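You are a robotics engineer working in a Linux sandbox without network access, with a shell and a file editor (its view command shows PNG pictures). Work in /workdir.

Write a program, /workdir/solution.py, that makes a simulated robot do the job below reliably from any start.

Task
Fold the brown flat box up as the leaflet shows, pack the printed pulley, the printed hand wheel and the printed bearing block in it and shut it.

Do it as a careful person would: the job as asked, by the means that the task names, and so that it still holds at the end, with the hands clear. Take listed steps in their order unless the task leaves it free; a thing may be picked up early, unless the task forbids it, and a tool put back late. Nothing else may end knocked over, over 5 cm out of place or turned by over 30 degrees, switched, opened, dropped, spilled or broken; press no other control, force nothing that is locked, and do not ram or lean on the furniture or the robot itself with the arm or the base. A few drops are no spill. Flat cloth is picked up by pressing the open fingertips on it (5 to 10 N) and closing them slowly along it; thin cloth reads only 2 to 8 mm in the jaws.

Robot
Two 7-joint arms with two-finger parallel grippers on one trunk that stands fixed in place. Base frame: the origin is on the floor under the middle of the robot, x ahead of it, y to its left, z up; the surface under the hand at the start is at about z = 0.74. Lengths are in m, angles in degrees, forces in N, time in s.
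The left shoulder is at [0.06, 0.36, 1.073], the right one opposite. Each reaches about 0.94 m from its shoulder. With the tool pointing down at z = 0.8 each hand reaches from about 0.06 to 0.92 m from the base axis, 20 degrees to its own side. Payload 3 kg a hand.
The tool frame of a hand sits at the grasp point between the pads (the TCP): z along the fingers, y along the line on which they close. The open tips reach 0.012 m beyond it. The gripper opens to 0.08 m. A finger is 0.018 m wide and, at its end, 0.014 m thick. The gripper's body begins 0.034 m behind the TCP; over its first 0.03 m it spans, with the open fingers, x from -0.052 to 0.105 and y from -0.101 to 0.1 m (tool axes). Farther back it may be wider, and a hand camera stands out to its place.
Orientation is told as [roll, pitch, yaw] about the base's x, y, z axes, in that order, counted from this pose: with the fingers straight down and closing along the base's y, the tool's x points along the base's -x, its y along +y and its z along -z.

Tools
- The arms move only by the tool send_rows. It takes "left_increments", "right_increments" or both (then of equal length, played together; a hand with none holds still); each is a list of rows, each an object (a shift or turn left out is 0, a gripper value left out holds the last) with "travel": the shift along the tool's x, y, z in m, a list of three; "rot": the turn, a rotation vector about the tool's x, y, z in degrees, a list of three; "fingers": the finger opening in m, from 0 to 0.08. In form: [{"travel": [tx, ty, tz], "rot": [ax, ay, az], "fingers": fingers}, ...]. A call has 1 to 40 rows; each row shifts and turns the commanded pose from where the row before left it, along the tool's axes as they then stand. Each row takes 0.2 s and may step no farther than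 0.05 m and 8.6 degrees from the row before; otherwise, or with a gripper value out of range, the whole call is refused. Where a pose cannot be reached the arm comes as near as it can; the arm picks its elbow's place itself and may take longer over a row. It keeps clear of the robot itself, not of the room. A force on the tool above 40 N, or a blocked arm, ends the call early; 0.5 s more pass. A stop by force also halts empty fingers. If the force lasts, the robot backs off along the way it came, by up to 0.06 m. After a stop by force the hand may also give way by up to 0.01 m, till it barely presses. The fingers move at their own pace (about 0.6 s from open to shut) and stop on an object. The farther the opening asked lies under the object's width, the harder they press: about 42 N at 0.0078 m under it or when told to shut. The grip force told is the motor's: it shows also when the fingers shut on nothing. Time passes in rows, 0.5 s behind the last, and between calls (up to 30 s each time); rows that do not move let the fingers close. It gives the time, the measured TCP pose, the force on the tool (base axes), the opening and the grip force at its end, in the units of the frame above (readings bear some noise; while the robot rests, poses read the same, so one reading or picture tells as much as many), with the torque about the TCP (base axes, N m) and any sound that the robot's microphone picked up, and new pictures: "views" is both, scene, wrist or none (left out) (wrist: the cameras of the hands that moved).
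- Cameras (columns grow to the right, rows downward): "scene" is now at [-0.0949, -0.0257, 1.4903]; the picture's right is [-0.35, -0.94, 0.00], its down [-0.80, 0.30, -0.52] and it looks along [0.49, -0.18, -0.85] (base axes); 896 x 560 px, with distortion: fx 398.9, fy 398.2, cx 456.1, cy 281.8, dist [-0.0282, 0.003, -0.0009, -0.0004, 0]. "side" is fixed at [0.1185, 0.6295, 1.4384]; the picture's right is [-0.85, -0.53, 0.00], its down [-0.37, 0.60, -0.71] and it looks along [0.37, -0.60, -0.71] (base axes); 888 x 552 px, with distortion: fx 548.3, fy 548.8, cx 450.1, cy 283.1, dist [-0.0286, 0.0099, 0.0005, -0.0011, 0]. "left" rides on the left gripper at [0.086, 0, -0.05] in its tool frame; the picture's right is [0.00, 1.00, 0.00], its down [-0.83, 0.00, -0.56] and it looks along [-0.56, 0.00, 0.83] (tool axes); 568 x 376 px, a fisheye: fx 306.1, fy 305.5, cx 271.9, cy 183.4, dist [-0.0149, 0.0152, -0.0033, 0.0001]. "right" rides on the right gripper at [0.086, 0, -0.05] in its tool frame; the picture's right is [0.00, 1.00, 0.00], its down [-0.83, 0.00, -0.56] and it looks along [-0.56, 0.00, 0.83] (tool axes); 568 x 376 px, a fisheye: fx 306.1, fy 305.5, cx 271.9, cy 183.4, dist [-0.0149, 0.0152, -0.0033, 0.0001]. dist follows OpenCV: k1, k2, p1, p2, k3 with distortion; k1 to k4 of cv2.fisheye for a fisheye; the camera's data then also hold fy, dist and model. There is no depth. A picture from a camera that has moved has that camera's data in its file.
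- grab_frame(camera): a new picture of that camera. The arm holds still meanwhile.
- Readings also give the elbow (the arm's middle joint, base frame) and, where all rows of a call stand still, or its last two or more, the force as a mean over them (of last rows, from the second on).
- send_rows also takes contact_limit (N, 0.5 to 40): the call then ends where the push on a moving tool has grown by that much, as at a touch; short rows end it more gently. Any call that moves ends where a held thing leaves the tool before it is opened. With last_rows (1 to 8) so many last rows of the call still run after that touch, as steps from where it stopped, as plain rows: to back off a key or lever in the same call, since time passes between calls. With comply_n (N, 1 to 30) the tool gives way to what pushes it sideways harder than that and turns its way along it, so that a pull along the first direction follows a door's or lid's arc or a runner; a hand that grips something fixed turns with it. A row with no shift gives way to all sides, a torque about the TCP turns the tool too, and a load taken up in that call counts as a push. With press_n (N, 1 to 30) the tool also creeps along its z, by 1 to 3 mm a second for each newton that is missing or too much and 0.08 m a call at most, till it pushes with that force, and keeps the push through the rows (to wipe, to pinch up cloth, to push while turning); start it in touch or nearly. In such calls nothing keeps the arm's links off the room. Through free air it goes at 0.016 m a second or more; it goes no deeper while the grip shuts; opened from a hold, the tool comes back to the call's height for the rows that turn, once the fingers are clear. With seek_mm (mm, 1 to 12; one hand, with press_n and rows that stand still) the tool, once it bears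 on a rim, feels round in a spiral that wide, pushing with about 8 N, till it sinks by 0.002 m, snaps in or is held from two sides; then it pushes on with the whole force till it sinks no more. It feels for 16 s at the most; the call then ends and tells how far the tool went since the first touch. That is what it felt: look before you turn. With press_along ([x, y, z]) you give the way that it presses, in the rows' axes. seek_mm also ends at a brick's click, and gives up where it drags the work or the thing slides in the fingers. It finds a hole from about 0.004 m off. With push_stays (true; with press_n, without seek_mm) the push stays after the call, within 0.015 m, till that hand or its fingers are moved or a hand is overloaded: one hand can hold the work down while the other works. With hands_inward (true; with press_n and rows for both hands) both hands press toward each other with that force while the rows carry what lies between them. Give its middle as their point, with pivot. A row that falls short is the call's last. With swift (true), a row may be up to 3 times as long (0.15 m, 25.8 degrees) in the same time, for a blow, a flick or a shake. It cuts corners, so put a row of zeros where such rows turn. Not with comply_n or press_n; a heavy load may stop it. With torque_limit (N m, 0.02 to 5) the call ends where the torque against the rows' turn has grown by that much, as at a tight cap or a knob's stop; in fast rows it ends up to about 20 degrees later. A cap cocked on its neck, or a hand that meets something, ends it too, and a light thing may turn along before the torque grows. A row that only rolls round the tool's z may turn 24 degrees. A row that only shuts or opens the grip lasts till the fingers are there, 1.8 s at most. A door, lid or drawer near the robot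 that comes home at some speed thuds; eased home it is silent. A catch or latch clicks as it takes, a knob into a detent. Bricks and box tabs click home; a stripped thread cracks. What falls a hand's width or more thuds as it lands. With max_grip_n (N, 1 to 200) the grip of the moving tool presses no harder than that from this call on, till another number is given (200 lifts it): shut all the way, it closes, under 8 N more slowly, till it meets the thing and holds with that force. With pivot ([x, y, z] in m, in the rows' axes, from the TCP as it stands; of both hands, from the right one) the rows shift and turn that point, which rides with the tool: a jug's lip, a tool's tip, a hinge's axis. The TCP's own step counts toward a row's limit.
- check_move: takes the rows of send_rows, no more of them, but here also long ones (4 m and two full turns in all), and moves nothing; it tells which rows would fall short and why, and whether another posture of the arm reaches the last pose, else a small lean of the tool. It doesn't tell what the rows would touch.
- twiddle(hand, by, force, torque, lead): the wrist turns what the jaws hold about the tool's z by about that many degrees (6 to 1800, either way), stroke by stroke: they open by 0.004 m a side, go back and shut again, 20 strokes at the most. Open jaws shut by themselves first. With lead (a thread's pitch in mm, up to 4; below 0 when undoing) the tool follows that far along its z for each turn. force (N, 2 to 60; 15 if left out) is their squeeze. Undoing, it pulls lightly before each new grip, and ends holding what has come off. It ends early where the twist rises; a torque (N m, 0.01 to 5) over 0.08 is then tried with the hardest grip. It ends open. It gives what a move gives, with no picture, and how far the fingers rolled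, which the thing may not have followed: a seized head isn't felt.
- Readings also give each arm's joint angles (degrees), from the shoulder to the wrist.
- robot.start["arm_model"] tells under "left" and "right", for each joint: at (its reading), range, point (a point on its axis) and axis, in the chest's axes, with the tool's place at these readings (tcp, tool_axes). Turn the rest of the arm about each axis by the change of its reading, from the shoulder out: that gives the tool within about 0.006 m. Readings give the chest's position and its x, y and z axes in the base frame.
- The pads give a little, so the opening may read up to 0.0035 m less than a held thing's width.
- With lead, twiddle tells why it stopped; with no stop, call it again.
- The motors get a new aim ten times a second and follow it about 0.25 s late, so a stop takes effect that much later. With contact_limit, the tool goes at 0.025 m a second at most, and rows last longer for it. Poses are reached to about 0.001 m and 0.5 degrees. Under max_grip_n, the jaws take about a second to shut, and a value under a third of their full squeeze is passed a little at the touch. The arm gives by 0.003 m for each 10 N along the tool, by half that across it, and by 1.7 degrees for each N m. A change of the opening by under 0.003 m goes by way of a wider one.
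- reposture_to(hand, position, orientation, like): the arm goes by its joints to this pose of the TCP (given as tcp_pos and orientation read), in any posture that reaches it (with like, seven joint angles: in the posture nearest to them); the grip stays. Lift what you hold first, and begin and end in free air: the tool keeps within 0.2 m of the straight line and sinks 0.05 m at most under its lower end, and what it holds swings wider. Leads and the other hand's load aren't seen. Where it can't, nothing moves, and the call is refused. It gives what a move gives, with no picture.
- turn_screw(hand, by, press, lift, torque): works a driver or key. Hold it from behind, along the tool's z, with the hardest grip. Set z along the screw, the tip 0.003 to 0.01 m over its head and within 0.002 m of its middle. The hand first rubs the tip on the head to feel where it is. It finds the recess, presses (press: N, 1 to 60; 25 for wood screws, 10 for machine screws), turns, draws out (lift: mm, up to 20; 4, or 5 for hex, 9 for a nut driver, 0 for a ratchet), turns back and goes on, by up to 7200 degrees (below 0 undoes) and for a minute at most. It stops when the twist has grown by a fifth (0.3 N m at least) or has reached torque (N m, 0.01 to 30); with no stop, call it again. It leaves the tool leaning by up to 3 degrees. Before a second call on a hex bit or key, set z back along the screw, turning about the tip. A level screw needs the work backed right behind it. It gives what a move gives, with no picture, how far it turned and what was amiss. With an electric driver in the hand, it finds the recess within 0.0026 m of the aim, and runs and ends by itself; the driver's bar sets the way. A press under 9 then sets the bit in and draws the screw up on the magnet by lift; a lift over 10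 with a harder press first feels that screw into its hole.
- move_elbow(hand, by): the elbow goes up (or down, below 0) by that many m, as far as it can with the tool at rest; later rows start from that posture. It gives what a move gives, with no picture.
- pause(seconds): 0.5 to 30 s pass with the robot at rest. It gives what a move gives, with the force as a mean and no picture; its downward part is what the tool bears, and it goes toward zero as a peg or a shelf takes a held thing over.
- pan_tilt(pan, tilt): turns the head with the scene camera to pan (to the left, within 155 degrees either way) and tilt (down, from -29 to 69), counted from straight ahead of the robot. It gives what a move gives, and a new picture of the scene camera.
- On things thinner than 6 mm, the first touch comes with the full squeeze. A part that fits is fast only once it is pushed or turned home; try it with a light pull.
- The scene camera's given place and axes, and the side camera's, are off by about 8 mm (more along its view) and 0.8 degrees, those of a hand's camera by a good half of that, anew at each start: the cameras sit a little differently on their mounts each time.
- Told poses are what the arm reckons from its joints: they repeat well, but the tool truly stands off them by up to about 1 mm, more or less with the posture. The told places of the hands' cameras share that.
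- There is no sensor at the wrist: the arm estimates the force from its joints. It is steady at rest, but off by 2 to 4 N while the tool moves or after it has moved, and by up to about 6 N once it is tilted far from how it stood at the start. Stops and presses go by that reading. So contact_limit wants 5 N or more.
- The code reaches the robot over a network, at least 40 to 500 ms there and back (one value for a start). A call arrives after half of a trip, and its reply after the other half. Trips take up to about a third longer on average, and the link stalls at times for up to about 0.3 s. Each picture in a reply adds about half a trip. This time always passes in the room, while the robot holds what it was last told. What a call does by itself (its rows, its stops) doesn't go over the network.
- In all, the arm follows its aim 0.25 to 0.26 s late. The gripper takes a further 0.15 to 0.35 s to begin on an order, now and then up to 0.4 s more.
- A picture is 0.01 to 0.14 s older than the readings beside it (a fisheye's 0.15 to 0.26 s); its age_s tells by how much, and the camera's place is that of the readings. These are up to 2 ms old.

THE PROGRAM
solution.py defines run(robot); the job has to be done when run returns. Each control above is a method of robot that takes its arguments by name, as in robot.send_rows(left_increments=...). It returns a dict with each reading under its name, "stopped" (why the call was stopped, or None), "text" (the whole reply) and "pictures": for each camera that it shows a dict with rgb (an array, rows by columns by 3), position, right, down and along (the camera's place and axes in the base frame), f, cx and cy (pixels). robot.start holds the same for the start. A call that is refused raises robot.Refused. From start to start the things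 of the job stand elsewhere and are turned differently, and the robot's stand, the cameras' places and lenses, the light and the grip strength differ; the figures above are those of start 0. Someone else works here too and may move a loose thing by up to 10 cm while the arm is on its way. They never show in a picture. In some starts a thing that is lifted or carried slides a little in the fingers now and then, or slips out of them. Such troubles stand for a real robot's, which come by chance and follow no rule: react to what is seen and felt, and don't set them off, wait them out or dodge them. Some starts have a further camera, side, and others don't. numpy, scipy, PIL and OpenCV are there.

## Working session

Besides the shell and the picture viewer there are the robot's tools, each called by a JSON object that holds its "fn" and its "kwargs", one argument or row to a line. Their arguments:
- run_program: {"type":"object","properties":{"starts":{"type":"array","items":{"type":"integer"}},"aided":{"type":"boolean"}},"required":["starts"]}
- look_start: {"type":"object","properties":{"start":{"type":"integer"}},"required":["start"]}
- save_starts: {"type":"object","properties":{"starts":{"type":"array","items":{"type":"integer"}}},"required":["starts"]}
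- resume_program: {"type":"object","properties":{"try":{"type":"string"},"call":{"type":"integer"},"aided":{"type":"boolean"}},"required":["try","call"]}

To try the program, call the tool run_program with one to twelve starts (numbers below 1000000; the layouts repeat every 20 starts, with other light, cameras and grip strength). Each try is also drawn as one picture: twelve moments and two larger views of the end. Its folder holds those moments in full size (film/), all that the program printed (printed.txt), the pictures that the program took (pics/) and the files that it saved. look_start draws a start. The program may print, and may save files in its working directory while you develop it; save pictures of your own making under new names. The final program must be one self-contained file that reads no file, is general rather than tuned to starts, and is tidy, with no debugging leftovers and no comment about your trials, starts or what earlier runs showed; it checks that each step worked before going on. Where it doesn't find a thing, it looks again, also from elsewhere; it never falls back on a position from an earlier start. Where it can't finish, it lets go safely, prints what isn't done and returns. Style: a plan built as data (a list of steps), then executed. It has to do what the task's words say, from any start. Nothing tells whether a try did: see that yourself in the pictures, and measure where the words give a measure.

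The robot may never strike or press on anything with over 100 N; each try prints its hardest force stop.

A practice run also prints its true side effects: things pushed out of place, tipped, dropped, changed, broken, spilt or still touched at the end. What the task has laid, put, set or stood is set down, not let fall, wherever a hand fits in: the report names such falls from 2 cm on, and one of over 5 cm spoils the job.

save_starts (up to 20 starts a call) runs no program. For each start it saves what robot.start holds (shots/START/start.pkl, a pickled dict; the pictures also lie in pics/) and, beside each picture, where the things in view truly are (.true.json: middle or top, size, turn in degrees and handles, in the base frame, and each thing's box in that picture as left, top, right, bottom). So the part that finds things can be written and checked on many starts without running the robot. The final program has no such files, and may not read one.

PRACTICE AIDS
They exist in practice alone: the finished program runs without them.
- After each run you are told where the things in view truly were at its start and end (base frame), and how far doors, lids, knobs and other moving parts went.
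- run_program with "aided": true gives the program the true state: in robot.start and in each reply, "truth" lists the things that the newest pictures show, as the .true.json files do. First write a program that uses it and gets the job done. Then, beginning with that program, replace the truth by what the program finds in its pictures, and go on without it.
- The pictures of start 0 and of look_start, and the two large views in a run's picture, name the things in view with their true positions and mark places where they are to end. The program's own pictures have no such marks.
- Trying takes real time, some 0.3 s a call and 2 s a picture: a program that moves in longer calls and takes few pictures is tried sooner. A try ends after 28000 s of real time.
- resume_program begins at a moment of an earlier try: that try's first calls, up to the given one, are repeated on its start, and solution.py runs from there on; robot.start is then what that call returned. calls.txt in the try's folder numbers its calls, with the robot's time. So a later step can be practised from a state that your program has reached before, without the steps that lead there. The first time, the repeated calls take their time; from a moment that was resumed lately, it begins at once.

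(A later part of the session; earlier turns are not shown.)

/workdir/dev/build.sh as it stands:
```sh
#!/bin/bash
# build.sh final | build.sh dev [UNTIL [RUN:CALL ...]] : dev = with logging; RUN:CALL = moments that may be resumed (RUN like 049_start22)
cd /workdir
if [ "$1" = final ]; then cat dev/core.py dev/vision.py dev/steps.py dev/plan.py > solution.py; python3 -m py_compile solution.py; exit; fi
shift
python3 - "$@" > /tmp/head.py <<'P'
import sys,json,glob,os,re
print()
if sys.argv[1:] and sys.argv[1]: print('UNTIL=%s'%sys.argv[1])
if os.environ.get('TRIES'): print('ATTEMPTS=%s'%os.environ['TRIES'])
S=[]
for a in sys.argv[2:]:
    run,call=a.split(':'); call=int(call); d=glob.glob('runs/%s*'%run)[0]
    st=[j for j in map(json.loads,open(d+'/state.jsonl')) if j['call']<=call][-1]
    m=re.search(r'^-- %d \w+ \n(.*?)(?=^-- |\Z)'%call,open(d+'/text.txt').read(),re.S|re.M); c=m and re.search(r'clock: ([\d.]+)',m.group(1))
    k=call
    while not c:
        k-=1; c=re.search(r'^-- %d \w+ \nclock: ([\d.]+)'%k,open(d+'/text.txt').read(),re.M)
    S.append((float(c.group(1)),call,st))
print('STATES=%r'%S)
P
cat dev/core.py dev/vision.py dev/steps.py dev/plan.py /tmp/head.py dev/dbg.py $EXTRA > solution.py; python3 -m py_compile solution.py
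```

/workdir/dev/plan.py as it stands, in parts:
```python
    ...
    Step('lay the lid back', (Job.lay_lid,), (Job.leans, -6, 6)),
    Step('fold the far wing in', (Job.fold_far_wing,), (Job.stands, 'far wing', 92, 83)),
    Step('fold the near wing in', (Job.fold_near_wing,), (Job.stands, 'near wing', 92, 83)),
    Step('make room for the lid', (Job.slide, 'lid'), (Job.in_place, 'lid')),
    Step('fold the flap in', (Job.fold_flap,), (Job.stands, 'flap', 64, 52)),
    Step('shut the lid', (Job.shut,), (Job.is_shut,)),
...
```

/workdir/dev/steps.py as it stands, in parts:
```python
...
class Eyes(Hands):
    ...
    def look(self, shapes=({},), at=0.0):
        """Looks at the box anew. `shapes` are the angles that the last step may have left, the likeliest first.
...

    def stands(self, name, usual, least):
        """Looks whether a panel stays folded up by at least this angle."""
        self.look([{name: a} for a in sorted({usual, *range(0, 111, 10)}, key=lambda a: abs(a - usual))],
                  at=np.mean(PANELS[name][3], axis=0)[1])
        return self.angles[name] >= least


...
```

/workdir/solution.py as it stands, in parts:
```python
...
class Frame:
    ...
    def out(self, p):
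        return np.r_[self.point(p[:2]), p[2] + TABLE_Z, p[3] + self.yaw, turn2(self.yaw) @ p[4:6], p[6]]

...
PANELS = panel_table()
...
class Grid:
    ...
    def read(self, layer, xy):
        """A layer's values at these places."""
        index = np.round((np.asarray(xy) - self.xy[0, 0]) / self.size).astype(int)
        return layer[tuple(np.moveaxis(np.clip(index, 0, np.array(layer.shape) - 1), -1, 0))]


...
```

```bash
cd /workdir && sed -n 420,830p dev/steps.py
```

```text
                   hand: self.over(hand, pose(*root[:2], CLEAR, self.at(hand)[3], jaws=0.03))})
        first = self.easy_yaw(hand, 90 + sx * sy * top / 2) - sx * sy * top / 2

        def grip(a, jaws, lift=0.0):
            p = root + 0.045 * (np.array([0, sy * cosd(a), 0]) - out * sind(a)) + lift * up
            return pose(*p, first + sx * sy * a, (sx * (90 - side), 0), jaws)

        start = max(0, self.angles.get(f'{where} {end} ear', 0))
        self.approach(**{hand: grip(start, 0.03, 0.05)})
        self.pin(OTHER[hand], hold, newtons=24)
        self.arms.settle(hand)
        self.go(**{hand: [grip(start, 0.03)]}, step=0.02)
        self.grip_card(hand, grip(start, 0.001))
        self.go(**{hand: [grip(a, 0.001) for a in np.linspace(start, top, 20)[1:]]}, turn=8.2)
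        self.arms.pause(5)
        self.go(**{hand: [grip(a, 0.001) for a in np.linspace(top, 92, 9)[1:]]})
        self.go(**{hand: [grip(92, 0.025)]})
        self.go(**{hand: [grip(92, 0.025, 0.055)]}, step=0.02)

    def raise_front(self):
        front = Panel((0, -END_Y), (0, -1), FRONT_L, 0)
        self.keep_free(*FRONT_ROOM)
        self.approach(left=FLOOR_HOLD, right=front.finger(FRONT_L - 0.012, 0.06))
        self.pin('left', FLOOR_HOLD, (0, -3))
        floor = self.feel_floor('right', front)
        shift = self.lift_panel('right', front, floor, top=28, hold=3)
        self.go(right=[front.finger(FRONT_L + 0.005, 0.01), front.finger(FRONT_L + 0.005, floor + 0.0015)], step=0.015)
        self.arms.settle('right')
        self.go(right=[front.finger(FRONT_L + 0.004, floor), pusher(0, floor, shift)], step=0.0015)
        self.go(right=[pusher(a, floor, shift) for a in (5, 10, 15, 20, 25, 30, 40, 50, 60, 70, 80, 90)], step=0.005)
        self.arms.pause(4)
        self.go(right=[pusher(a, floor, shift) for a in (75, 60, 45, 35)] + [front.finger(FRONT_L + 0.005, 0.07)], step=0.015)

    def roll_front(self):
        """Rolls the front wall's inner half over the ears and down to the floor, and presses its tabs into their slots."""
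        self.keep_free(*FRONT_ROOM)
        if self.front_doubled():
            self.approach(right=roller(-0.0695, 0.08, 0, 0.04))
        else:
            self.curl_front()
            self.double_front()
        self.latch_front()

    def curl_front(self):
        """Folds the wall's top over. It presses the ears down, which stands the sides upright; easing off lets them slip under it."""
        start, hook = min(30, self.angles['front'] - 15), roller(-0.165, 0.068, 40, 0.05)
        self.approach(left=FLOOR_HOLD, right=hook if self.curled else changed(pusher(start, jaws=0.024), y=-0.235))
        self.pin('left', FLOOR_HOLD, (0, -3))
        self.arms.settle('right')
        if self.curled:
            way = [(-0.058, 0.068, 40, 0.05)]
        else:
            self.go(right=[pusher(a, jaws=0.024) for a in np.linspace(start, 100, 8)], step=0.006)
            way = [(-0.077, 0.074, 28, 0.036), (-0.07, 0.068, 40, 0.046)]
        self.curled = True
        for spot in way + [(-0.079, 0.062, 42, 0.024), (-0.079, 0.05, 40, 0.023), (-0.079, 0.056, 40, 0.023), (-0.078, 0.048, 36, 0.023)]:
            self.go(right=[roller(*spot)], step=0.005)

    def double_front(self):
        """Wipes the inner wall down and pinches it to the outer one; the arm helps the jaws by pulling against the held lid."""
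        hold = pose(0, 0.2, 0.03, -90, (15, 0))
        self.go(left=self.over('left', hold))
        self.pin('left', hold, (0, 3), 28)
        for spot in ((-0.0625, 0.047, 25, 0.036), (-0.06, 0.038, 12, 0.036), (-0.0586, 0.026, 0, 0.036), (-0.0635, 0.0135, 0, 0.031)):
            if self.lag('right')[2] > 0.009:
                raise Trouble('the inner wall sits on the ears')
            self.go(right=[roller(*spot)], step=0.004)
        self.gripper = 'right'
        self.go(right=[roller(-0.071, 0.0145, 0, 0.023), roller(-0.078, 0.0145, 0, 0.016), roller(-0.0895, 0.0145)], step=0.002)
        for pull in (0.004, 0.008, 0.012, 0.015):
            if self.arms.width('right') > 0.0105:
                self.go(right=[roller(-0.0895 - pull, 0.015)], step=0.002)
                self.arms.pause(2)
        self.go(right=[roller(-0.0895, 0.0145)], step=0.004)
        self.rest('left')

    def latch_front(self):
        """With the doubled wall between the jaws, presses on it with the palm until the tabs click; then with the finger ends."""
        pinch, top, clicks = roller(-0.0895, 0.0145), pose(0, -0.088, 0.1, 90), self.arms.clicks
        if self.at('right')[2] > 0.03:
            self.go(right=[changed(pinch, jaws=0.04)], step=0.02)
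        self.grip_card('right', pinch, 3 * CARD)
        self.go(right=[pinch], options={'max_grip_n': 6})
        for z in (0.002, -0.001, -0.003, -0.005, -0.006):
            if self.arms.clicks < clicks + 2 and self.felt('right')[2] < 29:
                self.go(right=[changed(pinch, z=z)], step=0.002)
                self.arms.pause(2)
        self.go(right=[changed(pinch, z=0.007)], step=0.004)
        self.go(right=[changed(pinch, z=0.007, jaws=0.05)], options={'max_grip_n': 200})
        self.go(right=[changed(pinch, z=0.1, jaws=0.05), top, changed(top, z=0.06)], step=0.02)
        self.go(right=[changed(top, z=0.044)], step=0.002)
        self.arms.pause(3)
        self.go(right=[changed(top, z=0.07)], step=0.01)

    def front_raised(self):
        self.look([{'front': f, 'top': t} for t in (0, 25, 50) for f in range(60, -1, -10)], at=-0.12)
        return self.angles['front'] > 22

    def front_locked(self):
        self.look([{'front': f, 'top': 90, 'inner': 90} for f in (90, 80, 70)]
                  + [{'front': f, 'top': t, 'inner': i} for t, i in ((50, 0), (25, 0), (0, 0), (50, 40)) for f in range(90, -1, -10)], at=-0.07)
        return self.front_doubled() and self.arms.clicks >= 2

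    def front_doubled(self):
        return self.angles['front'] > 82 and self.angles['top'] + self.angles.get('inner', 0) > 145

    def raise_back(self):
        """Tips the box forward until the other hand can take the flat flap, sets it down and swings the back wall upright."""
        hold, start = pose(0, -0.087, 0.08, 90, (0, -20)), self.angles.get('back', 0) + 0.8 * self.angles.get('lid', 0) - 1
        tipped = 16 - 0.6 * start

        def grip(a, jaws=0.0, up=0.02, tip=0.0):
            return flap_grip(a, np.clip(91 - tip - a, 0, 67), jaws, up, tip)

        def holder(tip, drag):
            shift = np.r_[0, (turn2(tip) - np.eye(2)) @ (CARD, WALL + CARD), 0, 0, 0, 0]
            return self.loaded('right', pinned + shift, np.array([0, -drag - 23 * sind(tip), 0]))

        self.approach(right=hold, left=grip(start, 0.06, 0.07, tipped))
        self.pin('right', hold, (0, 0), 23, WALL + 0.002, 0.003)
        pinned = self.at('right')
        self.go(right=[holder(tip, -2) for tip in np.linspace(0, tipped, 5)], step=0.0015)
        self.go(left=[grip(start, 0.06, tip=tipped)], step=0.012)
        self.grip_card('left', grip(start, tip=tipped))
        way = np.linspace((start, tipped, -2), (22, 0, 5), 20)
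        self.go(left=[grip(a, tip=tip) for a, tip, _ in way], right=[holder(tip, drag) for _, tip, drag in way])
        self.swing_back(grip, 22, 95, 36)

    def swing_back(self, grip, start, top, rest):
        """Swings the back wall up by the flap, holds it there while its crease sets, and eases it back before letting go."""
        for end in np.linspace(start, top, 5)[1:]:
            self.go(left=[grip(end - a) for a in (12, 6, 0)], step=0.015)
            if self.felt('right')[2] < 10 or self.reached('right')[2] < WALL:
                self.go(left=[grip(a) for a in np.linspace(end, start, 10)], step=0.015)
                raise Trouble('the box has slipped from under the hand')
        self.arms.pause(8)
        self.go(left=[grip(a) for a in np.linspace(top, rest, 6)[1:]], step=0.025)
        self.go(left=[grip(rest, 0.036)])
        self.go(left=[grip(rest, 0.036, 0.065)])

    def leans(self, least, most):
        """Looks whether the back wall, with the lid in line, stays between these angles."""
        self.look([{'back': b, 'lid': 0} for b in range(0, 61, 4)], at=0.18)
        return least < self.angles['back'] + 0.8 * self.angles['lid'] < most

    def holds(self, name, gap=-0.02):
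        """Whether a part lies in the box, this far from its walls."""
        place = self.table.parts.get(name)
        return bool(place) and (np.abs(self.box.local(place.point(outline_of(PARTS[name])))) < (0.085 - gap, 0.084 - gap)).all()

    def locate(self, name):
        """A part's place: from the scene camera or else from the hand's, which looks round the box for it."""
        if name in self.table.parts:
            return self.table.parts[name]
        for spot in ((0, 0), (0.12, -0.25), (-0.06, -0.25), (0.2, 0), (0, 0.25)):
            target = self.box.point(spot)
            place = find_part(self.view(target), PARTS[name], Grid(target - 0.25, target + 0.25, 0.002))
            if place:
                return place
        raise Trouble(f'the {name} was not found')

    def grip_for(self, name, place):
        """A grip with room for the fingers, and the part's span in it. Close to the shoulder the wrist leans away from it.

        A part on its edge is taken lengthwise, since a finger would catch in its bore."""
        part, middle, across = PARTS[name], self.box.local(place.xy), place.yaw - self.box.yaw
        inside, radial = np.abs(middle).max() < SIDE_X, middle - self.box.local(SHOULDER['right'])
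        card = np.vstack([rim[0] for rim in folded(self.box, self.angles).values()])
        walls = card[card[:, 2] > TABLE_Z + 0.008, :2]

        def grip(yaw, span, aside):
            ahead = turn2(yaw) @ (1, 0)
            lean = np.interp(np.linalg.norm(radial), [0.28, 0.35], [13, 0]) * (ahead @ radial > 0)
            return pose(*(middle + aside * ahead), GRIP_Z + CARD * inside, yaw, lean * ahead, min(0.08, span + (0.014 if inside else 0.028)))

        def merit(choice):
            (yaw, span, aside), p = choice, self.box.out(grip(*choice))
            hand, half = Frame(*p[:2], p[3]), np.array([FINGER_X, p[6] / 2 + FINGER_Y])
            fingers = hand.point([(x, s * (p[6] / 2 + y)) for x in (-FINGER_X, 0, FINGER_X) for y in np.linspace(0, FINGER_Y, 3) for s in (-1, 1)])
            room = min(self.table.room(fingers, name), (np.abs(hand.local(walls)) - half).max(axis=1).min(initial=1) - 0.003, 0.012)
            return room + 20 * min(room, 0) + 0.01 * ROOM.read(self.table.top, fingers).mean() - 0.00005 * abs(yaw) - span - 2 * abs(aside)

        ways = [(across + 90, part.length)]
        if not place.on_edge:
            ways += [(yaw, part.width) for yaw in (range(-60, 120, 15) if part.length == part.width else [across])]
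        best = max([((yaw + 60) % 180 - 60, span, aside) for yaw, span in ways for aside in np.linspace(-0.008, 0.008, 9)], key=merit)
        return grip(*best), best[1]

    def spot_for(self, name):
        """A part's own place in the box, or the nearest one that is free for it and the fingers."""
        part = PARTS[name]
        points = np.vstack([outline_of(part), [(x, s * (part.width / 2 + 0.02)) for x in (-FINGER_X, FINGER_X) for s in (-1, 1)]])

        def merit(xy):
            room = min(self.table.room(self.box.point(xy + points), name), 0.08 - np.abs(xy + points).max(), 0.004)
            return room - 0.02 * np.linalg.norm(xy - part.place)

        return max(Grid((-0.05, -0.05), (0.051, 0.051), 0.004).xy.reshape(-1, 2), key=merit)

    def spot_aside(self, name, points):
        """The nearest spot on the table that is well clear of its edge, the other parts, these points and the folding."""
        around = 0.045 * CIRCLE
        spots = [xy for xy in Grid((0.3, -0.45), (0.76, 0.1), 0.01).xy.reshape(-1, 2)
                 if 0.37 < np.linalg.norm(xy - SHOULDER['right']) < 0.72 and ROOM.read(self.table.top, xy + around).all()
                 and self.table.room(xy, name) > 0.055 and np.linalg.norm(points - xy, axis=1).min() > 0.05]
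        if not spots:
            raise Trouble(f'there is no free spot for the {name}')
        return self.box.local(min(spots, key=lambda xy: np.linalg.norm(xy - self.table.parts[name].xy)
                                  + 10 * sum(crowding(place.local(xy)) for place in [self.box] + self.goals[-1:])))

    def pack(self, name):
        self.carry(name, self.spot_for(name), CARD)

    def look_closely(self, name):
        """A part's place as the hand sees it just before the grip; from high above if it is near a wall or on its edge."""
        place = self.locate(name)
        for _ in range(4):
            if place.on_edge or np.abs(self.box.local(place.xy)).max() < 0.15:
                picture = self.view(place.xy)
            else:
                self.go(right=self.over('right', changed(self.grip_for(name, place)[0], z=0.062), 0.1))
                picture = self.picture('right')
            seen = find_part(picture, PARTS[name], Grid(place.xy - 0.15, place.xy + 0.15, 0.001))
            if not seen:
                raise Trouble(f'the {name} is gone from under the hand')
            if np.linalg.norm(seen.xy - place.xy) < 0.015 and place.on_edge >= seen.on_edge:
                return seen
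            place = seen
        raise Trouble(f'the {name} does not lie still')

    def carry(self, name, spot, level):
        """Picks a part up and sets it down at a spot of the box's frame."""
        grip, span = self.grip_for(name, self.look_closely(name))
        self.go(right=[changed(grip, z=self.at('right')[2]), changed(grip, z=0.06)], step=0.02)
        if self.go(right=[grip], step=0.005, options={'contact_limit': 8}):
            raise Trouble(f'the fingers met something beside the {name}')
        turn = 90 * (span > PARTS[name].width)
        down = pose(*spot, GRIP_Z + level - 0.0005, turn, turn2(turn) @ (np.hypot(*grip[4:6]), 0))
        self.gripper = 'right'
        across = np.linspace(changed(grip, jaws=0), down, 10)
        across[:, 2] = np.interp(np.abs(across[:, :2]).max(axis=1), [0.16, 0.22], [0.078, 0.045])
        for way, step in (([changed(grip, jaws=0)], 0.01), ([changed(grip, z=0.025, jaws=0)], 0.004), (across, 0.025), ([changed(down, z=0.036)], 0.02)):
            self.go(right=way, step=step)
            if abs(self.arms.width('right') - span) > 0.006:
                raise Trouble(f'the {name} is not in the jaws')
        self.go(right=[down], step=0.004, options={'contact_limit': 7})
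        opened = changed(self.at('right'), jaws=self.arms.width('right') + 0.012)
        self.go(right=[opened])
        self.go(right=[changed(opened, z=0.09)], step=0.025)

    def packed(self, *names):
        """Looks from above whether these parts lie in the box, clear of its walls."""
        self.look(at=None)
        above = self.view(self.box.xy)
        for name, part in PARTS.items():
            place = find_part(above, part, Grid(self.box.xy - 0.12, self.box.xy + 0.12, 0.001))
            if place and np.abs(self.box.local(place.xy)).max() < SIDE_X:
                self.table.parts[name] = place
        return all(self.holds(name, 0.005) for name in names)

    def repack(self):
        """Packs anew what has shifted against a wall or out of the box."""
        for _ in range(len(PARTS) + 1):
            if self.packed(*PARTS):
                return self.rest('right')
            self.pack(next(name for name in PARTS if not self.holds(name, 0.005)))
        raise Trouble('a part does not lie clear of the walls')

    def lay_lid(self):
        """Presses the lid back on the table, which has to bear it while its wings and its flap are folded."""
        r, over = LID_HOLD[1] - END_Y, CARD + corner_drop(LID_HOLD) + 0.002
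        arc = [pose(LID_HOLD[0], *((END_Y, 0) + turn2(a) @ (r, over)), 90, LID_HOLD[4:6] + a * np.array([0.25, -0.1]))
               for a in np.linspace(self.angles['back'] + 12, 0, 8)]
        self.approach(right=arc[0])
        self.go(right=arc, step=0.01)
        self.pin('right', LID_HOLD, newtons=14)
        self.arms.pause(8)
        self.go(right=arc[::-1], step=0.006)

    def fold_far_wing(self):
        wing = Panel((WING_X, 0.276), (1, 0), WING_L, -90)
        self.approach(right=LID_HOLD, left=changed(wing.finger(WING_L + 0.006, 0.1), y=0.33))
        self.pin('right', LID_HOLD, (5, 0))
        if self.angles.get('far wing', 0) < 25:
            self.start_panel('left', wing, 156, 0.034, (0, 14), hold=6)
        else:
            self.finish_panel('left', wing, 160, 0.034, (0, 14))

    def fold_near_wing(self):
        near, wide = pose(0.014, 0.285, 0.03, 0, (14, 18)), pose(0.03, 0.302, 0.03, 0, (14, 18))
        wing, flat = Panel((-WING_X, 0.212), (-1, 0), WING_L, 90), self.angles.get('near wing', 0) < 25
        self.approach(left=near if flat else wide, right=changed(wing.finger(WING_L + 0.006, 0.1), y=0.18))
        if flat:
            self.pin('left', near, (-5, 0))
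            self.start_panel('right', wing, 68, 0.03)
            self.go(left=[changed(near, z=0.015), changed(wide, z=0.015)], step=0.015)
        self.pin('left', wide, (-3, 0), 28)
        self.finish_panel('right', wing, 162, 0.035, (0, -18))

    def fold_flap(self):
        """Folds the flap only so far that it keeps some spring, with which it holds the lid shut."""
        hold = pose(0.025, 0.207, 0.03, 90, (0, -5))
        lifted, pushed = Panel((-0.028, FLAP_Y), (0, 1), FLAP_L, 0), Panel((0, FLAP_Y), (0, 1), FLAP_L, -90, FINGER_X)
        flat = self.angles.get('flap', 0) < 25
        start = (lifted if flat else pushed).finger(FLAP_L + 0.008, 0.06)
        self.approach(right=hold, left=start)
        self.pin('right', hold, (0, 4))
        if flat:
            floor = self.feel_floor('left', lifted)
            self.lift_panel('left', lifted, floor)
            self.go(left=[changed(start, y=start[1] + 0.02, z=0.1), pushed.finger(FLAP_L + 0.02, 0.1), pushed.finger(FLAP_L + 0.008, 0.03)])
            self.sweep_panel('left', pushed, floor + 0.001, 114, 0.032, (0, 20))
        else:
            self.finish_panel('left', pushed, 116, 0.032, (0, 20))

    def opening(self):
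        return 180 - self.angles.get('back', 0) - self.angles.get('lid', 0)

    def shut(self):
        """Shuts the lid from as far open as it stands, with the box held down by its front wall."""
        opening, hold = self.opening(), pose(0, -0.0845, 0.08, 90, (0, -35))

        def grip(a, jaws=0.0, up=0.022):
            return flap_grip(a, 90 - self.angles['flap'] - 0.72 * a, jaws, up)

        if opening > 168:
            self.repack()
        self.approach(right=hold if opening > 40 else changed(hold, y=-0.15),
                      left=grip(0, 0.036, 0.065) if opening > 168 else raised(leaner(FLAP_Y + 0.01, 0.06, 32), 0.07))
        if opening > 40:
            self.pin('right', hold, (0, 2), 23, WALL + 0.003, 0.003)
        if opening > 168:
            self.arms.settle('left')
            self.go(left=[grip(0, 0.036)], step=0.02)
            self.grip_card('left', grip(0))
            self.swing_back(grip, 0, 80, 16)
        if opening > 40 and self.angles['lid'] > 30:
            self.prop_back()
        else:
            self.lean_lid()
        self.tuck_flap()

    def lean_lid(self):
        """Pushes the lid from behind until the back wall stands and the lid leans over the box."""
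        def swing(a, jaws):
            return leaner(END_Y + LID_REACH * cosd(a) - np.interp(a, [7, 30], [0.003, 0]),
                          LID_REACH * sind(a) - np.interp(a, [50, 90], [0.008, 0.03]), np.interp(a, [40, 90], [32, 42]), jaws)

        behind = leaner(FLAP_Y + 0.032, 0.02, 32)
        self.go(left=[changed(behind, z=self.at('left')[2]), raised(behind, 0.015)])
        self.go(left=[behind] + [swing(a, 0) for a in (7, 12, 18, 24, 30, 36, 43, 50, 60)], step=0.012)
        self.go(left=[swing(60, jaws) for jaws in np.arange(0.01, 0.081, 0.01)] + [swing(a, 0.08) for a in (70, 80, 90)], step=0.012)
        self.go(left=[leaner(END_Y - r * cosd(a) + CARD / 2 * sind(a), WALL + r * sind(a) + CARD / 2 * cosd(a), 44, 0.08)
                      for a, r in ((80, 0.13), (70, 0.115), (60, 0.1), (50, 0.09), (45, 0.085))], step=0.008)
        self.go(left=[astride(40)], step=0.005)

    def prop_back(self):
        """Stands the back wall up under a lid that is creased already, and swings the other finger over the lid."""
        self.go(left=[propper(0.28, 0.07, -90), propper(0.22, 0.026, -90)])
        arc = [(END_Y + CARD / 2 + 0.038 * cosd(a), 0.038 * sind(a)) for a in (40, 55, 70, 86)]
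        self.go(left=[propper(*spot, -90) for spot in arc], step=0.006)
        self.go(left=[propper(*arc[-1], turn) for turn in range(-80, 1, 10)] + [astride(40)], step=0.005, turn=4)

    def tuck_flap(self):
        """Lowers the lid while the other hand pushes the flap in behind the front wall."""
        def lower(angles, newtons, **ways):
            self.go(left=[self.loaded('left', astride(a), np.array([0, 0.5, newtons])) for a in angles], **ways, step=0.003, turn=1.2)

        clear = changed(self.at('right'), z=0.061)
        self.go(right=[clear], step=0.004)
        self.go(right=[changed(clear, y=clear[1] - 0.015, z=0.068), changed(clear, y=-0.16, z=0.075), tucker(-0.15, 0.095)], step=0.015)
        self.arms.settle('right')
        lower((33, 26, 19), 3)
        self.go(right=[tucker(-0.118, 0.099)], step=0.01)
        self.go(right=[tucker(*spot) for spot in ((-0.112, 0.095), (-0.108, 0.086), (-0.104, 0.078), (-0.097, 0.071), (-0.088, 0.067), (-0.078, 0.065))],
                step=0.003)
        lower((16, 12), 5)
        lower((8,), 5, right=[tucker(-0.0805, 0.065), tucker(-0.083, 0.065)])
        self.go(right=[tucker(-0.135, 0.065)], step=0.01)
        lower((4, 0, -2), 6)
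        self.arms.pause(6)
        self.go(left=[raised(self.at('left'), 0.012)], step=0.002)
        self.go(left=[raised(self.at('left'), 0.08)], step=0.015)

    def is_shut(self):
        self.look([{'back': 90, 'lid': a, 'flap': 90} for a in (90, 85, 80, 70, 60, 45, 30, 15)]
                  + [{'back': b, 'lid': a} for b in range(80, -1, -10) for a in (60, 45, 30, 15, 0)], at=None)
        return self.angles['back'] > 80 and self.opening() < 4


def crowding(xy):
    """How far a part at these places in the box's frame reaches into the room that the folding needs."""
    x, y = np.moveaxis(xy, -1, 0)
    return np.maximum(0, y + np.interp(np.abs(x), [0.05, 0.07, 0.115, 0.135, 0.17, 0.2], [0.28, 0.24, 0.24, 0.18, 0.18, -1]))


def roller(y, z, lean=0, jaws=0.0):
    """The hand at the front wall, with the lower edge of its inner pad at y, z."""
    return pose(0, y - jaws / 2 * cosd(lean), z - jaws / 2 * sind(lean), 0, (0, -lean), jaws)


def pusher(a, floor=0.0, shift=0.0, jaws=0.0):
    """The hand under the front wall's rim while the wall rises to this angle."""
    r, lean = shift + np.interp(a, [0, 20, 45, 60, 100], [0.105, 0.101, 0.095, 0.092, 0.089]), np.interp(a, [30, 90], [0, 25])
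    return roller(-END_Y - r * cosd(a) - FINGER_Y * cosd(lean), floor + r * sind(a) - FINGER_Y * sind(lean), lean, jaws)


def flap_grip(a, lean, jaws, up, tip=0.0):
    """The hand on the flap, so far up from its crease, with the lid raised by `a` and the box tipped over its front edge."""
    edge = np.array([-END_Y - CARD / 2, 0])
    crease = edge + turn2(tip) @ ((END_Y, CARD / 2) + turn2(a) @ (LID_REACH, 0) - edge)
```

```bash
cd /workdir && python3 - <<'P'
s=open('dev/steps.py').read()
old=s[s.index("    def stands(self, name, usual, least):"):s.index("        return self.angles[name] >= least")]
new='''    def stands(self, name, most, least):
        """Looks whether a panel stays folded up by `least` or more.

        Creased card springs back to about `most`; steeper folds, which look the same from above, are ruled out."""
        self.look([{name: a} for a in (most, *range(most // 10 * 10, -1, -10))], at=np.mean(PANELS[name][3], axis=0)[1])
'''
open('dev/steps.py','w').write(s.replace(old,new))
p=open('dev/plan.py').read()
p=p.replace("wing', 92, 83)","wing', 93, 83)").replace("'flap', 64, 52","'flap', 65, 52")
open('dev/plan.py','w').write(p)
P
dev/build.sh final && cp solution.py dev/solution_069.py && diff solution.py dev/solution_068.py
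```

```text
834,838c834,837
<     def stands(self, name, most, least):
<         """Looks whether a panel stays folded up by `least` or more.
< 
<         Creased card springs back to about `most`; steeper folds, which look the same from above, are ruled out."""
<         self.look([{name: a} for a in (most, *range(most // 10 * 10, -1, -10))], at=np.mean(PANELS[name][3], axis=0)[1])
---
>     def stands(self, name, usual, least):
>         """Looks whether a panel stays folded up by at least this angle."""
>         self.look([{name: a} for a in sorted({usual, *range(0, 111, 10)}, key=lambda a: abs(a - usual))],
>                   at=np.mean(PANELS[name][3], axis=0)[1])
1411,1412c1410,1411
<     Step('fold the far wing in', (Job.fold_far_wing,), (Job.stands, 'far wing', 93, 83)),
<     Step('fold the near wing in', (Job.fold_near_wing,), (Job.stands, 'near wing', 93, 83)),
---
>     Step('fold the far wing in', (Job.fold_far_wing,), (Job.stands, 'far wing', 92, 83)),
>     Step('fold the near wing in', (Job.fold_near_wing,), (Job.stands, 'near wing', 92, 83)),
1414c1413
<     Step('fold the flap in', (Job.fold_flap,), (Job.stands, 'flap', 65, 52)),
---
>     Step('fold the flap in', (Job.fold_flap,), (Job.stands, 'flap', 64, 52)),
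```

{"fn": "run_program", "kwargs": {
  "starts": [295,315,281,282,283,286,290,291,293,294,297,299],
  "aided": false
}}

```text
start 295: the program ran to its end; ended at 1088 s after 566 calls; force stops 1, the hardest at 40 N; side effects: none; picture: runs/069_start295/film.png
truly, at the start (base frame, m): brown flat box middle [0.527, 0.221, 0.741], turned 29.0 degrees; printed pulley middle [0.451, -0.059, 0.75], turned 36.0 degrees; brown flat box inside top [0.526, 0.222, 0.743], turned 29.0 degrees; printed hand wheel middle [0.526, -0.152, 0.75], turned 12.0 degrees; printed bearing block middle [0.608, -0.09, 0.75], turned -23.0 degrees; brown flat box left side middle [0.429, 0.167, 0.741], turned to 0.0 degrees (shut 90.0, open 0.0); brown flat box back wall middle [0.471, 0.323, 0.741], turned to -0.0 degrees (shut 90.0, open 0.0); brown flat box left back ear middle [0.373, 0.269, 0.741], turned to 0.0 degrees (shut 90.0, open 0.0); brown flat box front wall middle [0.584, 0.118, 0.741], turned to -0.0 degrees (shut 90.0, open 0.0); brown flat box right side middle [0.626, 0.275, 0.741], turned to -0.0 degrees (shut 90.0, open 0.0); brown flat box left front ear middle [0.486, 0.064, 0.741], turned to -0.0 degrees (shut 90.0, open 0.0); brown flat box right back ear middle [0.569, 0.377, 0.741], turned to 0.0 degrees (shut 90.0, open 0.0); brown flat box wall top middle [0.598, 0.093, 0.741], turned to -0.0 degrees (shut 90.0, open 0.0); brown flat box lid middle [0.417, 0.422, 0.741], turned to -0.0 degrees (shut 90.0, open 0.0); brown flat box inner wall middle [0.611, 0.068, 0.741], turned to -0.0 degrees (shut 90.0, open 0.0); brown flat box left lid wing middle [0.326, 0.375, 0.741], turned to 0.0 degrees (shut 90.0, open 0.0)
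truly, at the end (base frame, m): brown flat box middle [0.471, -0.013, 0.741], turned 0.0 degrees; printed pulley middle [0.429, 0.014, 0.753], turned 30.0 degrees; brown flat box inside top [0.471, -0.011, 0.743], turned 0.0 degrees; printed hand wheel middle [0.505, 0.014, 0.753], turned 6.0 degrees; printed bearing block middle [0.467, -0.043, 0.753], turned 0.0 degrees; cloth tray middle [0.65, -0.36, 0.76], turned -90.0 degrees; brown flat box wall top middle [0.471, -0.101, 0.793], turned to 88.7 degrees (shut 90.0, open 0.0); brown flat box right front ear middle [0.528, -0.101, 0.767], turned to 89.6 degrees (shut 90.0, open 0.0); brown flat box front wall middle [0.471, -0.104, 0.767], turned to 89.4 degrees (shut 90.0, open 0.0); brown flat box inner wall middle [0.471, -0.097, 0.768], turned to 90.5 degrees (shut 90.0, open 0.0); brown flat box lid flap middle [0.471, -0.093, 0.766], turned to 86.1 degrees (shut 90.0, open 0.0); brown flat box left front ear middle [0.413, -0.101, 0.767], turned to 89.6 degrees (shut 90.0, open 0.0); brown flat box right side middle [0.557, -0.013, 0.767], turned to 89.5 degrees (shut 90.0, open 0.0); brown flat box right lid wing middle [0.552, -0.009, 0.77], turned to 92.8 degrees (shut 90.0, open 0.0); brown flat box lid middle [0.471, -0.006, 0.79], turned to 93.7 degrees (shut 90.0, open 0.0); brown flat box left lid wing middle [0.389, -0.009, 0.77], turned to 92.4 degrees (shut 90.0, open 0.0)
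truly, parts that move: brown flat box left side turns from 90 (shut) to 0 (open) degrees: 0 at the start, 0 to 139.9 on the way, 89.2 at the end; brown flat box back wall turns from 90 (shut) to 0 (open) degrees: -0 at the start, -1.5 to 90.5 on the way, 88.2 at the end; brown flat box left back ear turns from 90 (shut) to 0 (open) degrees: 0 at the start, -10.9 to 151 on the way, 89.8 at the end; brown flat box front wall turns from 90 (shut) to 0 (open) degrees: -0 at the start, -0.1 to 90.6 on the way, 89.4 at the end; brown flat box right side turns from 90 (shut) to 0 (open) degrees: -0 at the start, -0 to 137.6 on the way, 89.5 at the end; brown flat box left front ear turns from 90 (shut) to 0 (open) degrees: -0 at the start, -11 to 151.6 on the way, 89.6 at the end; brown flat box right back ear turns from 90 (shut) to 0 (open) degrees: 0 at the start, -6.2 to 150.4 on the way, 89.8 at the end; brown flat box wall top turns from 90 (shut) to 0 (open) degrees: -0 at the start, -1.1 to 97.5 on the way, 88.7 at the end
The box is folded, packed and shut.

start 315: the program ran to its end; ended at 1053 s after 561 calls; force stops 1, the hardest at 40 N; side effects: none; picture: runs/069_start315/film.png
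truly, at the start (base frame, m): brown flat box middle [0.527, 0.221, 0.741], turned 29.0 degrees; printed pulley middle [0.451, -0.059, 0.75], turned 36.0 degrees; brown flat box inside top [0.526, 0.222, 0.743], turned 29.0 degrees; printed hand wheel middle [0.526, -0.152, 0.75], turned 12.0 degrees; printed bearing block middle [0.608, -0.09, 0.75], turned -23.0 degrees; brown flat box right side middle [0.626, 0.275, 0.741], turned to -0.0 degrees (shut 90.0, open 0.0); brown flat box right back ear middle [0.569, 0.377, 0.741], turned to 0.0 degrees (shut 90.0, open 0.0); brown flat box back wall middle [0.471, 0.323, 0.741], turned to -0.0 degrees (shut 90.0, open 0.0); brown flat box right front ear middle [0.682, 0.172, 0.741], turned to -0.0 degrees (shut 90.0, open 0.0); brown flat box front wall middle [0.584, 0.118, 0.741], turned to -0.0 degrees (shut 90.0, open 0.0); brown flat box wall top middle [0.598, 0.093, 0.741], turned to -0.0 degrees (shut 90.0, open 0.0); brown flat box left side middle [0.429, 0.167, 0.741], turned to 0.0 degrees (shut 90.0, open 0.0); brown flat box right lid wing middle [0.504, 0.474, 0.741], turned to 0.0 degrees (shut 90.0, open 0.0); brown flat box inner wall middle [0.611, 0.068, 0.741], turned to -0.0 degrees (shut 90.0, open 0.0); brown flat box left back ear middle [0.373, 0.269, 0.741], turned to 0.0 degrees (shut 90.0, open 0.0); brown flat box lid middle [0.417, 0.422, 0.741], turned to -0.0 degrees (shut 90.0, open 0.0)
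truly, at the end (base frame, m): brown flat box middle [0.47, -0.012, 0.741], turned 0.0 degrees; printed pulley middle [0.428, 0.016, 0.753], turned 31.0 degrees; brown flat box inside top [0.47, -0.011, 0.743], turned 0.0 degrees; printed hand wheel middle [0.506, 0.015, 0.753], turned 1.0 degrees; printed bearing block middle [0.468, -0.043, 0.753], turned 0.0 degrees; cloth tray middle [0.65, -0.36, 0.76], turned -90.0 degrees; brown flat box wall top middle [0.47, -0.101, 0.793], turned to 87.9 degrees (shut 90.0, open 0.0); brown flat box right front ear middle [0.527, -0.101, 0.767], turned to 89.6 degrees (shut 90.0, open 0.0); brown flat box front wall middle [0.47, -0.104, 0.767], turned to 89.4 degrees (shut 90.0, open 0.0); brown flat box inner wall middle [0.47, -0.097, 0.768], turned to 91.3 degrees (shut 90.0, open 0.0); brown flat box lid flap middle [0.47, -0.093, 0.765], turned to 86.0 degrees (shut 90.0, open 0.0); brown flat box left front ear middle [0.413, -0.101, 0.767], turned to 89.6 degrees (shut 90.0, open 0.0); brown flat box right side middle [0.557, -0.012, 0.767], turned to 89.6 degrees (shut 90.0, open 0.0); brown flat box right lid wing middle [0.551, -0.008, 0.769], turned to 92.7 degrees (shut 90.0, open 0.0); brown flat box lid middle [0.47, -0.006, 0.789], turned to 93.9 degrees (shut 90.0, open 0.0); brown flat box left lid wing middle [0.389, -0.008, 0.769], turned to 93.1 degrees (shut 90.0, open 0.0)
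truly, parts that move: brown flat box right side turns from 90 (shut) to 0 (open) degrees: -0 at the start, -0 to 137.4 on the way, 89.6 at the end; brown flat box right back ear turns from 90 (shut) to 0 (open) degrees: 0 at the start, -5.8 to 151.4 on the way, 90.5 at the end; brown flat box back wall turns from 90 (shut) to 0 (open) degrees: -0 at the start, -1.9 to 90.5 on the way, 88.3 at the end; brown flat box right front ear turns from 90 (shut) to 0 (open) degrees: -0 at the start, -5.8 to 149.5 on the way, 89.6 at the end; brown flat box front wall turns from 90 (shut) to 0 (open) degrees: -0 at the start, -2.5 to 92.9 on the way, 89.4 at the end; brown flat box wall top turns from 90 (shut) to 0 (open) degrees: -0 at the start, -1 to 98.3 on the way, 87.9 at the end; brown flat box left side turns from 90 (shut) to 0 (open) degrees: 0 at the start, 0 to 134.7 on the way, 89.1 at the end; brown flat box right lid wing turns from 90 (shut) to 0 (open) degrees: 0 at the start, 0 to 157.7 on the way, 92.7 at the end
The box is folded, packed and shut.

start 281: the program ran to its end; ended at 1045 s after 564 calls; force stops 1, the hardest at 40 N; side effects: none; picture: runs/069_start281/film.png
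truly, at the start (base frame, m): brown flat box middle [0.525, 0.082, 0.741], turned 32.0 degrees; printed pulley middle [0.72, -0.213, 0.75], turned 57.0 degrees; brown flat box inside top [0.524, 0.083, 0.743], turned 32.0 degrees; printed hand wheel middle [0.568, -0.245, 0.75], turned -73.0 degrees; printed bearing block middle [0.542, -0.161, 0.75], turned 73.0 degrees; brown flat box right side middle [0.619, 0.142, 0.741], turned to -0.0 degrees (shut 90.0, open 0.0); brown flat box right back ear middle [0.556, 0.24, 0.741], turned to 0.0 degrees (shut 90.0, open 0.0); brown flat box right front ear middle [0.682, 0.043, 0.741], turned to -0.0 degrees (shut 90.0, open 0.0); brown flat box back wall middle [0.462, 0.181, 0.741], turned to -0.0 degrees (shut 90.0, open 0.0); brown flat box front wall middle [0.588, -0.017, 0.741], turned to -0.0 degrees (shut 90.0, open 0.0); brown flat box wall top middle [0.603, -0.041, 0.741], turned to -0.0 degrees (shut 90.0, open 0.0); brown flat box inner wall middle [0.618, -0.065, 0.741], turned to -0.0 degrees (shut 90.0, open 0.0); brown flat box right lid wing middle [0.486, 0.333, 0.741], turned to 0.0 degrees (shut 90.0, open 0.0); box leaflet middle [0.967, 0.082, 0.873], turned -89.0 degrees; brown flat box left side middle [0.43, 0.022, 0.741], turned to 0.0 degrees (shut 90.0, open 0.0); brown flat box lid middle [0.402, 0.275, 0.741], turned to -0.0 degrees (shut 90.0, open 0.0)
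truly, at the end (base frame, m): brown flat box middle [0.47, -0.075, 0.741], turned 0.0 degrees; printed pulley middle [0.428, -0.048, 0.753], turned 50.0 degrees; brown flat box inside top [0.47, -0.073, 0.743], turned 0.0 degrees; printed hand wheel middle [0.508, -0.049, 0.753], turned -65.0 degrees; printed bearing block middle [0.471, -0.107, 0.753], turned -1.0 degrees; brown flat box wall top middle [0.47, -0.163, 0.793], turned to 89.0 degrees (shut 90.0, open 0.0); brown flat box right front ear middle [0.528, -0.163, 0.767], turned to 89.6 degrees (shut 90.0, open 0.0); brown flat box front wall middle [0.47, -0.166, 0.767], turned to 89.4 degrees (shut 90.0, open 0.0); brown flat box inner wall middle [0.47, -0.159, 0.767], turned to 90.2 degrees (shut 90.0, open 0.0); brown flat box lid flap middle [0.47, -0.155, 0.765], turned to 85.6 degrees (shut 90.0, open 0.0); brown flat box left front ear middle [0.413, -0.163, 0.767], turned to 89.6 degrees (shut 90.0, open 0.0); cloth tray middle [0.65, -0.46, 0.76], turned -90.0 degrees; brown flat box right side middle [0.557, -0.075, 0.767], turned to 89.6 degrees (shut 90.0, open 0.0); brown flat box lid middle [0.47, -0.068, 0.789], turned to 94.2 degrees (shut 90.0, open 0.0); brown flat box right lid wing middle [0.551, -0.071, 0.769], turned to 92.9 degrees (shut 90.0, open 0.0); brown flat box left lid wing middle [0.389, -0.07, 0.769], turned to 93.1 degrees (shut 90.0, open 0.0)
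truly, parts that move: brown flat box right side turns from 90 (shut) to 0 (open) degrees: -0 at the start, -0 to 137.4 on the way, 89.6 at the end; brown flat box right back ear turns from 90 (shut) to 0 (open) degrees: 0 at the start, -5.8 to 149.4 on the way, 90 at the end; brown flat box right front ear turns from 90 (shut) to 0 (open) degrees: -0 at the start, -5.9 to 151.4 on the way, 89.6 at the end; brown flat box back wall turns from 90 (shut) to 0 (open) degrees: -0 at the start, -1.5 to 90.5 on the way, 88 at the end; brown flat box front wall turns from 90 (shut) to 0 (open) degrees: -0 at the start, -0 to 90.6 on the way, 89.4 at the end; brown flat box wall top turns from 90 (shut) to 0 (open) degrees: -0 at the start, -1.3 to 97.6 on the way, 89 at the end; brown flat box inner wall turns from 90 (shut) to 0 (open) degrees: -0 at the start, -0.9 to 107.1 on the way, 90.2 at the end; brown flat box right lid wing turns from 90 (shut) to 0 (open) degrees: 0 at the start, 0 to 157.4 on the way, 92.9 at the end
The box is folded, packed and shut.

start 282: the program ran to its end; ended at 1167 s after 562 calls; force stops 0; side effects: none; picture: runs/069_start282/film.png
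truly, at the start (base frame, m): brown flat box middle [0.466, 0.125, 0.741], turned 25.0 degrees; printed pulley middle [0.415, -0.153, 0.75], turned 15.0 degrees; brown flat box inside top [0.465, 0.126, 0.743], turned 25.0 degrees; printed hand wheel middle [0.559, -0.13, 0.75], turned 149.0 degrees; printed bearing block middle [0.698, -0.115, 0.75], turned -3.0 degrees; cloth tray middle [0.6, -0.36, 0.76], turned -90.0 degrees; brown flat box right back ear middle [0.519, 0.278, 0.741], turned to 0.0 degrees (shut 90.0, open 0.0); brown flat box right side middle [0.568, 0.172, 0.741], turned to -0.0 degrees (shut 90.0, open 0.0); brown flat box back wall middle [0.417, 0.232, 0.741], turned to -0.0 degrees (shut 90.0, open 0.0); brown flat box inner wall middle [0.538, -0.034, 0.741], turned to -0.0 degrees (shut 90.0, open 0.0); brown flat box right lid wing middle [0.462, 0.379, 0.741], turned to 0.0 degrees (shut 90.0, open 0.0); brown flat box left front ear middle [0.413, -0.029, 0.741], turned to -0.0 degrees (shut 90.0, open 0.0); brown flat box wall top middle [0.526, -0.008, 0.741], turned to -0.0 degrees (shut 90.0, open 0.0); brown flat box lid middle [0.37, 0.333, 0.741], turned to -0.0 degrees (shut 90.0, open 0.0); brown flat box right front ear middle [0.616, 0.065, 0.741], turned to -0.0 degrees (shut 90.0, open 0.0); brown flat box front wall middle [0.514, 0.018, 0.741], turned to -0.0 degrees (shut 90.0, open 0.0)
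truly, at the end (base frame, m): brown flat box middle [0.469, -0.014, 0.741], turned 0.0 degrees; printed pulley middle [0.428, 0.011, 0.753], turned -25.0 degrees; brown flat box inside top [0.469, -0.012, 0.743], turned 0.0 degrees; printed hand wheel middle [0.507, 0.012, 0.753], turned 144.0 degrees; printed bearing block middle [0.47, -0.045, 0.753], turned 0.0 degrees; cloth tray middle [0.6, -0.36, 0.76], turned -90.0 degrees; brown flat box wall top middle [0.469, -0.102, 0.793], turned to 89.3 degrees (shut 90.0, open 0.0); brown flat box right front ear middle [0.527, -0.102, 0.767], turned to 89.6 degrees (shut 90.0, open 0.0); brown flat box front wall middle [0.469, -0.106, 0.767], turned to 89.4 degrees (shut 90.0, open 0.0); brown flat box inner wall middle [0.469, -0.098, 0.767], turned to 89.9 degrees (shut 90.0, open 0.0); brown flat box lid flap middle [0.469, -0.094, 0.765], turned to 86.0 degrees (shut 90.0, open 0.0); brown flat box left front ear middle [0.412, -0.102, 0.767], turned to 89.6 degrees (shut 90.0, open 0.0); brown flat box right side middle [0.556, -0.014, 0.767], turned to 89.6 degrees (shut 90.0, open 0.0); brown flat box right lid wing middle [0.55, -0.01, 0.769], turned to 93.0 degrees (shut 90.0, open 0.0); brown flat box lid middle [0.469, -0.007, 0.789], turned to 93.8 degrees (shut 90.0, open 0.0); brown flat box left lid wing middle [0.388, -0.01, 0.769], turned to 91.8 degrees (shut 90.0, open 0.0)
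truly, parts that move: brown flat box right back ear turns from 90 (shut) to 0 (open) degrees: 0 at the start, -11.9 to 150.9 on the way, 90 at the end; brown flat box right side turns from 90 (shut) to 0 (open) degrees: -0 at the start, -0 to 140.4 on the way, 89.6 at the end; brown flat box back wall turns from 90 (shut) to 0 (open) degrees: -0 at the start, -1.4 to 90.5 on the way, 88.3 at the end; brown flat box inner wall turns from 90 (shut) to 0 (open) degrees: -0 at the start, -0.7 to 110.7 on the way, 89.9 at the end; brown flat box right lid wing turns from 90 (shut) to 0 (open) degrees: 0 at the start, 0 to 157.3 on the way, 93 at the end; brown flat box left front ear turns from 90 (shut) to 0 (open) degrees: -0 at the start, -12.3 to 150.5 on the way, 89.6 at the end; brown flat box wall top turns from 90 (shut) to 0 (open) degrees: -0 at the start, -1 to 98.2 on the way, 89.3 at the end; brown flat box lid turns from 90 (shut) to 0 (open) degrees: -0 at the start, -1.1 to 93.8 on the way, 93.8 at the end
The box is folded, packed and shut.

start 283: the program ran to its end; ended at 1175 s after 596 calls; force stops 1, the hardest at 40 N; side effects: none; picture: runs/069_start283/film.png
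truly, at the start (base frame, m): brown flat box middle [0.401, 0.124, 0.741], turned 6.0 degrees; printed pulley middle [0.312, -0.058, 0.75], turned 125.0 degrees; brown flat box inside top [0.401, 0.126, 0.743], turned 6.0 degrees; printed hand wheel middle [0.354, -0.169, 0.75], turned -12.0 degrees; printed bearing block middle [0.579, -0.105, 0.75], turned -42.0 degrees; box leaflet middle [0.757, 0.165, 0.873], turned -93.0 degrees; cloth tray middle [0.55, -0.36, 0.76], turned -90.0 degrees; brown flat box right side middle [0.513, 0.135, 0.741], turned to 0.0 degrees (shut 90.0, open 0.0); brown flat box right back ear middle [0.501, 0.251, 0.741], turned to 0.0 degrees (shut 90.0, open 0.0); brown flat box right front ear middle [0.524, 0.018, 0.741], turned to -0.0 degrees (shut 90.0, open 0.0); brown flat box inner wall middle [0.418, -0.05, 0.741], turned to -0.0 degrees (shut 90.0, open 0.0); brown flat box right lid wing middle [0.48, 0.365, 0.741], turned to 0.0 degrees (shut 90.0, open 0.0); brown flat box wall top middle [0.416, -0.022, 0.741], turned to -0.0 degrees (shut 90.0, open 0.0); brown flat box back wall middle [0.39, 0.241, 0.741], turned to -0.0 degrees (shut 90.0, open 0.0); brown flat box front wall middle [0.413, 0.007, 0.741], turned to -0.0 degrees (shut 90.0, open 0.0); brown flat box lid middle [0.379, 0.352, 0.741], turned to 0.0 degrees (shut 90.0, open 0.0)
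truly, at the end (base frame, m): brown flat box middle [0.469, -0.011, 0.741], turned 0.0 degrees; printed pulley middle [0.429, 0.015, 0.753], turned 122.0 degrees; brown flat box inside top [0.469, -0.01, 0.743], turned 0.0 degrees; printed hand wheel middle [0.507, 0.014, 0.753], turned 31.0 degrees; printed bearing block middle [0.468, -0.042, 0.753], turned -1.0 degrees; cloth tray middle [0.55, -0.36, 0.76], turned -90.0 degrees; brown flat box wall top middle [0.469, -0.1, 0.793], turned to 89.0 degrees (shut 90.0, open 0.0); brown flat box right front ear middle [0.526, -0.1, 0.767], turned to 89.6 degrees (shut 90.0, open 0.0); brown flat box front wall middle [0.469, -0.103, 0.767], turned to 89.4 degrees (shut 90.0, open 0.0); brown flat box inner wall middle [0.469, -0.096, 0.767], turned to 90.2 degrees (shut 90.0, open 0.0); brown flat box lid flap middle [0.469, -0.092, 0.765], turned to 85.9 degrees (shut 90.0, open 0.0); brown flat box left front ear middle [0.412, -0.099, 0.767], turned to 89.6 degrees (shut 90.0, open 0.0); brown flat box right side middle [0.556, -0.012, 0.767], turned to 89.6 degrees (shut 90.0, open 0.0); brown flat box right lid wing middle [0.55, -0.007, 0.769], turned to 92.2 degrees (shut 90.0, open 0.0); brown flat box lid middle [0.469, -0.005, 0.79], turned to 93.9 degrees (shut 90.0, open 0.0); tray panel middle [0.705, -0.59, 0.765], turned -90.0 degrees
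truly, parts that move: brown flat box right side turns from 90 (shut) to 0 (open) degrees: 0 at the start, 0 to 139.8 on the way, 89.6 at the end; brown flat box right back ear turns from 90 (shut) to 0 (open) degrees: 0 at the start, -10.7 to 151.4 on the way, 90 at the end; brown flat box right front ear turns from 90 (shut) to 0 (open) degrees: -0 at the start, -10.7 to 151.1 on the way, 89.6 at the end; brown flat box inner wall turns from 90 (shut) to 0 (open) degrees: -0 at the start, -0.3 to 107.6 on the way, 90.2 at the end; brown flat box right lid wing turns from 90 (shut) to 0 (open) degrees: 0 at the start, 0 to 156 on the way, 92.2 at the end; brown flat box wall top turns from 90 (shut) to 0 (open) degrees: -0 at the start, -0.6 to 98.4 on the way, 89 at the end; brown flat box back wall turns from 90 (shut) to 0 (open) degrees: -0 at the start, -0.3 to 90.5 on the way, 88 at the end; brown flat box front wall turns from 90 (shut) to 0 (open) degrees: -0 at the start, -0.4 to 91.5 on the way, 89.4 at the end
The box is folded, packed and shut.

start 286: the program ran to its end; ended at 1086 s after 566 calls; force stops 0; side effects: none; picture: runs/069_start286/film.png
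truly, at the start (base frame, m): brown flat box middle [0.473, 0.158, 0.741], turned 23.0 degrees; printed pulley middle [0.465, -0.104, 0.75], turned -101.0 degrees; brown flat box inside top [0.472, 0.16, 0.743], turned 23.0 degrees; printed hand wheel middle [0.62, -0.118, 0.75], turned -46.0 degrees; printed bearing block middle [0.377, -0.167, 0.75], turned -99.0 degrees; brown flat box back wall middle [0.428, 0.267, 0.741], turned to -0.0 degrees (shut 90.0, open 0.0); brown flat box right back ear middle [0.531, 0.309, 0.741], turned to 0.0 degrees (shut 90.0, open 0.0); brown flat box right side middle [0.576, 0.202, 0.741], turned to 0.0 degrees (shut 90.0, open 0.0); brown flat box left back ear middle [0.324, 0.223, 0.741], turned to 0.0 degrees (shut 90.0, open 0.0); brown flat box lid middle [0.384, 0.37, 0.741], turned to 0.0 degrees (shut 90.0, open 0.0); brown flat box left side middle [0.37, 0.115, 0.741], turned to 0.0 degrees (shut 90.0, open 0.0); brown flat box inner wall middle [0.541, -0.003, 0.741], turned to 0.0 degrees (shut 90.0, open 0.0); brown flat box right lid wing middle [0.477, 0.412, 0.741], turned to 0.0 degrees (shut 90.0, open 0.0); box leaflet middle [0.747, 0.258, 0.873], turned -84.0 degrees; brown flat box wall top middle [0.53, 0.024, 0.741], turned to -0.0 degrees (shut 90.0, open 0.0); brown flat box front wall middle [0.518, 0.05, 0.741], turned to -0.0 degrees (shut 90.0, open 0.0)
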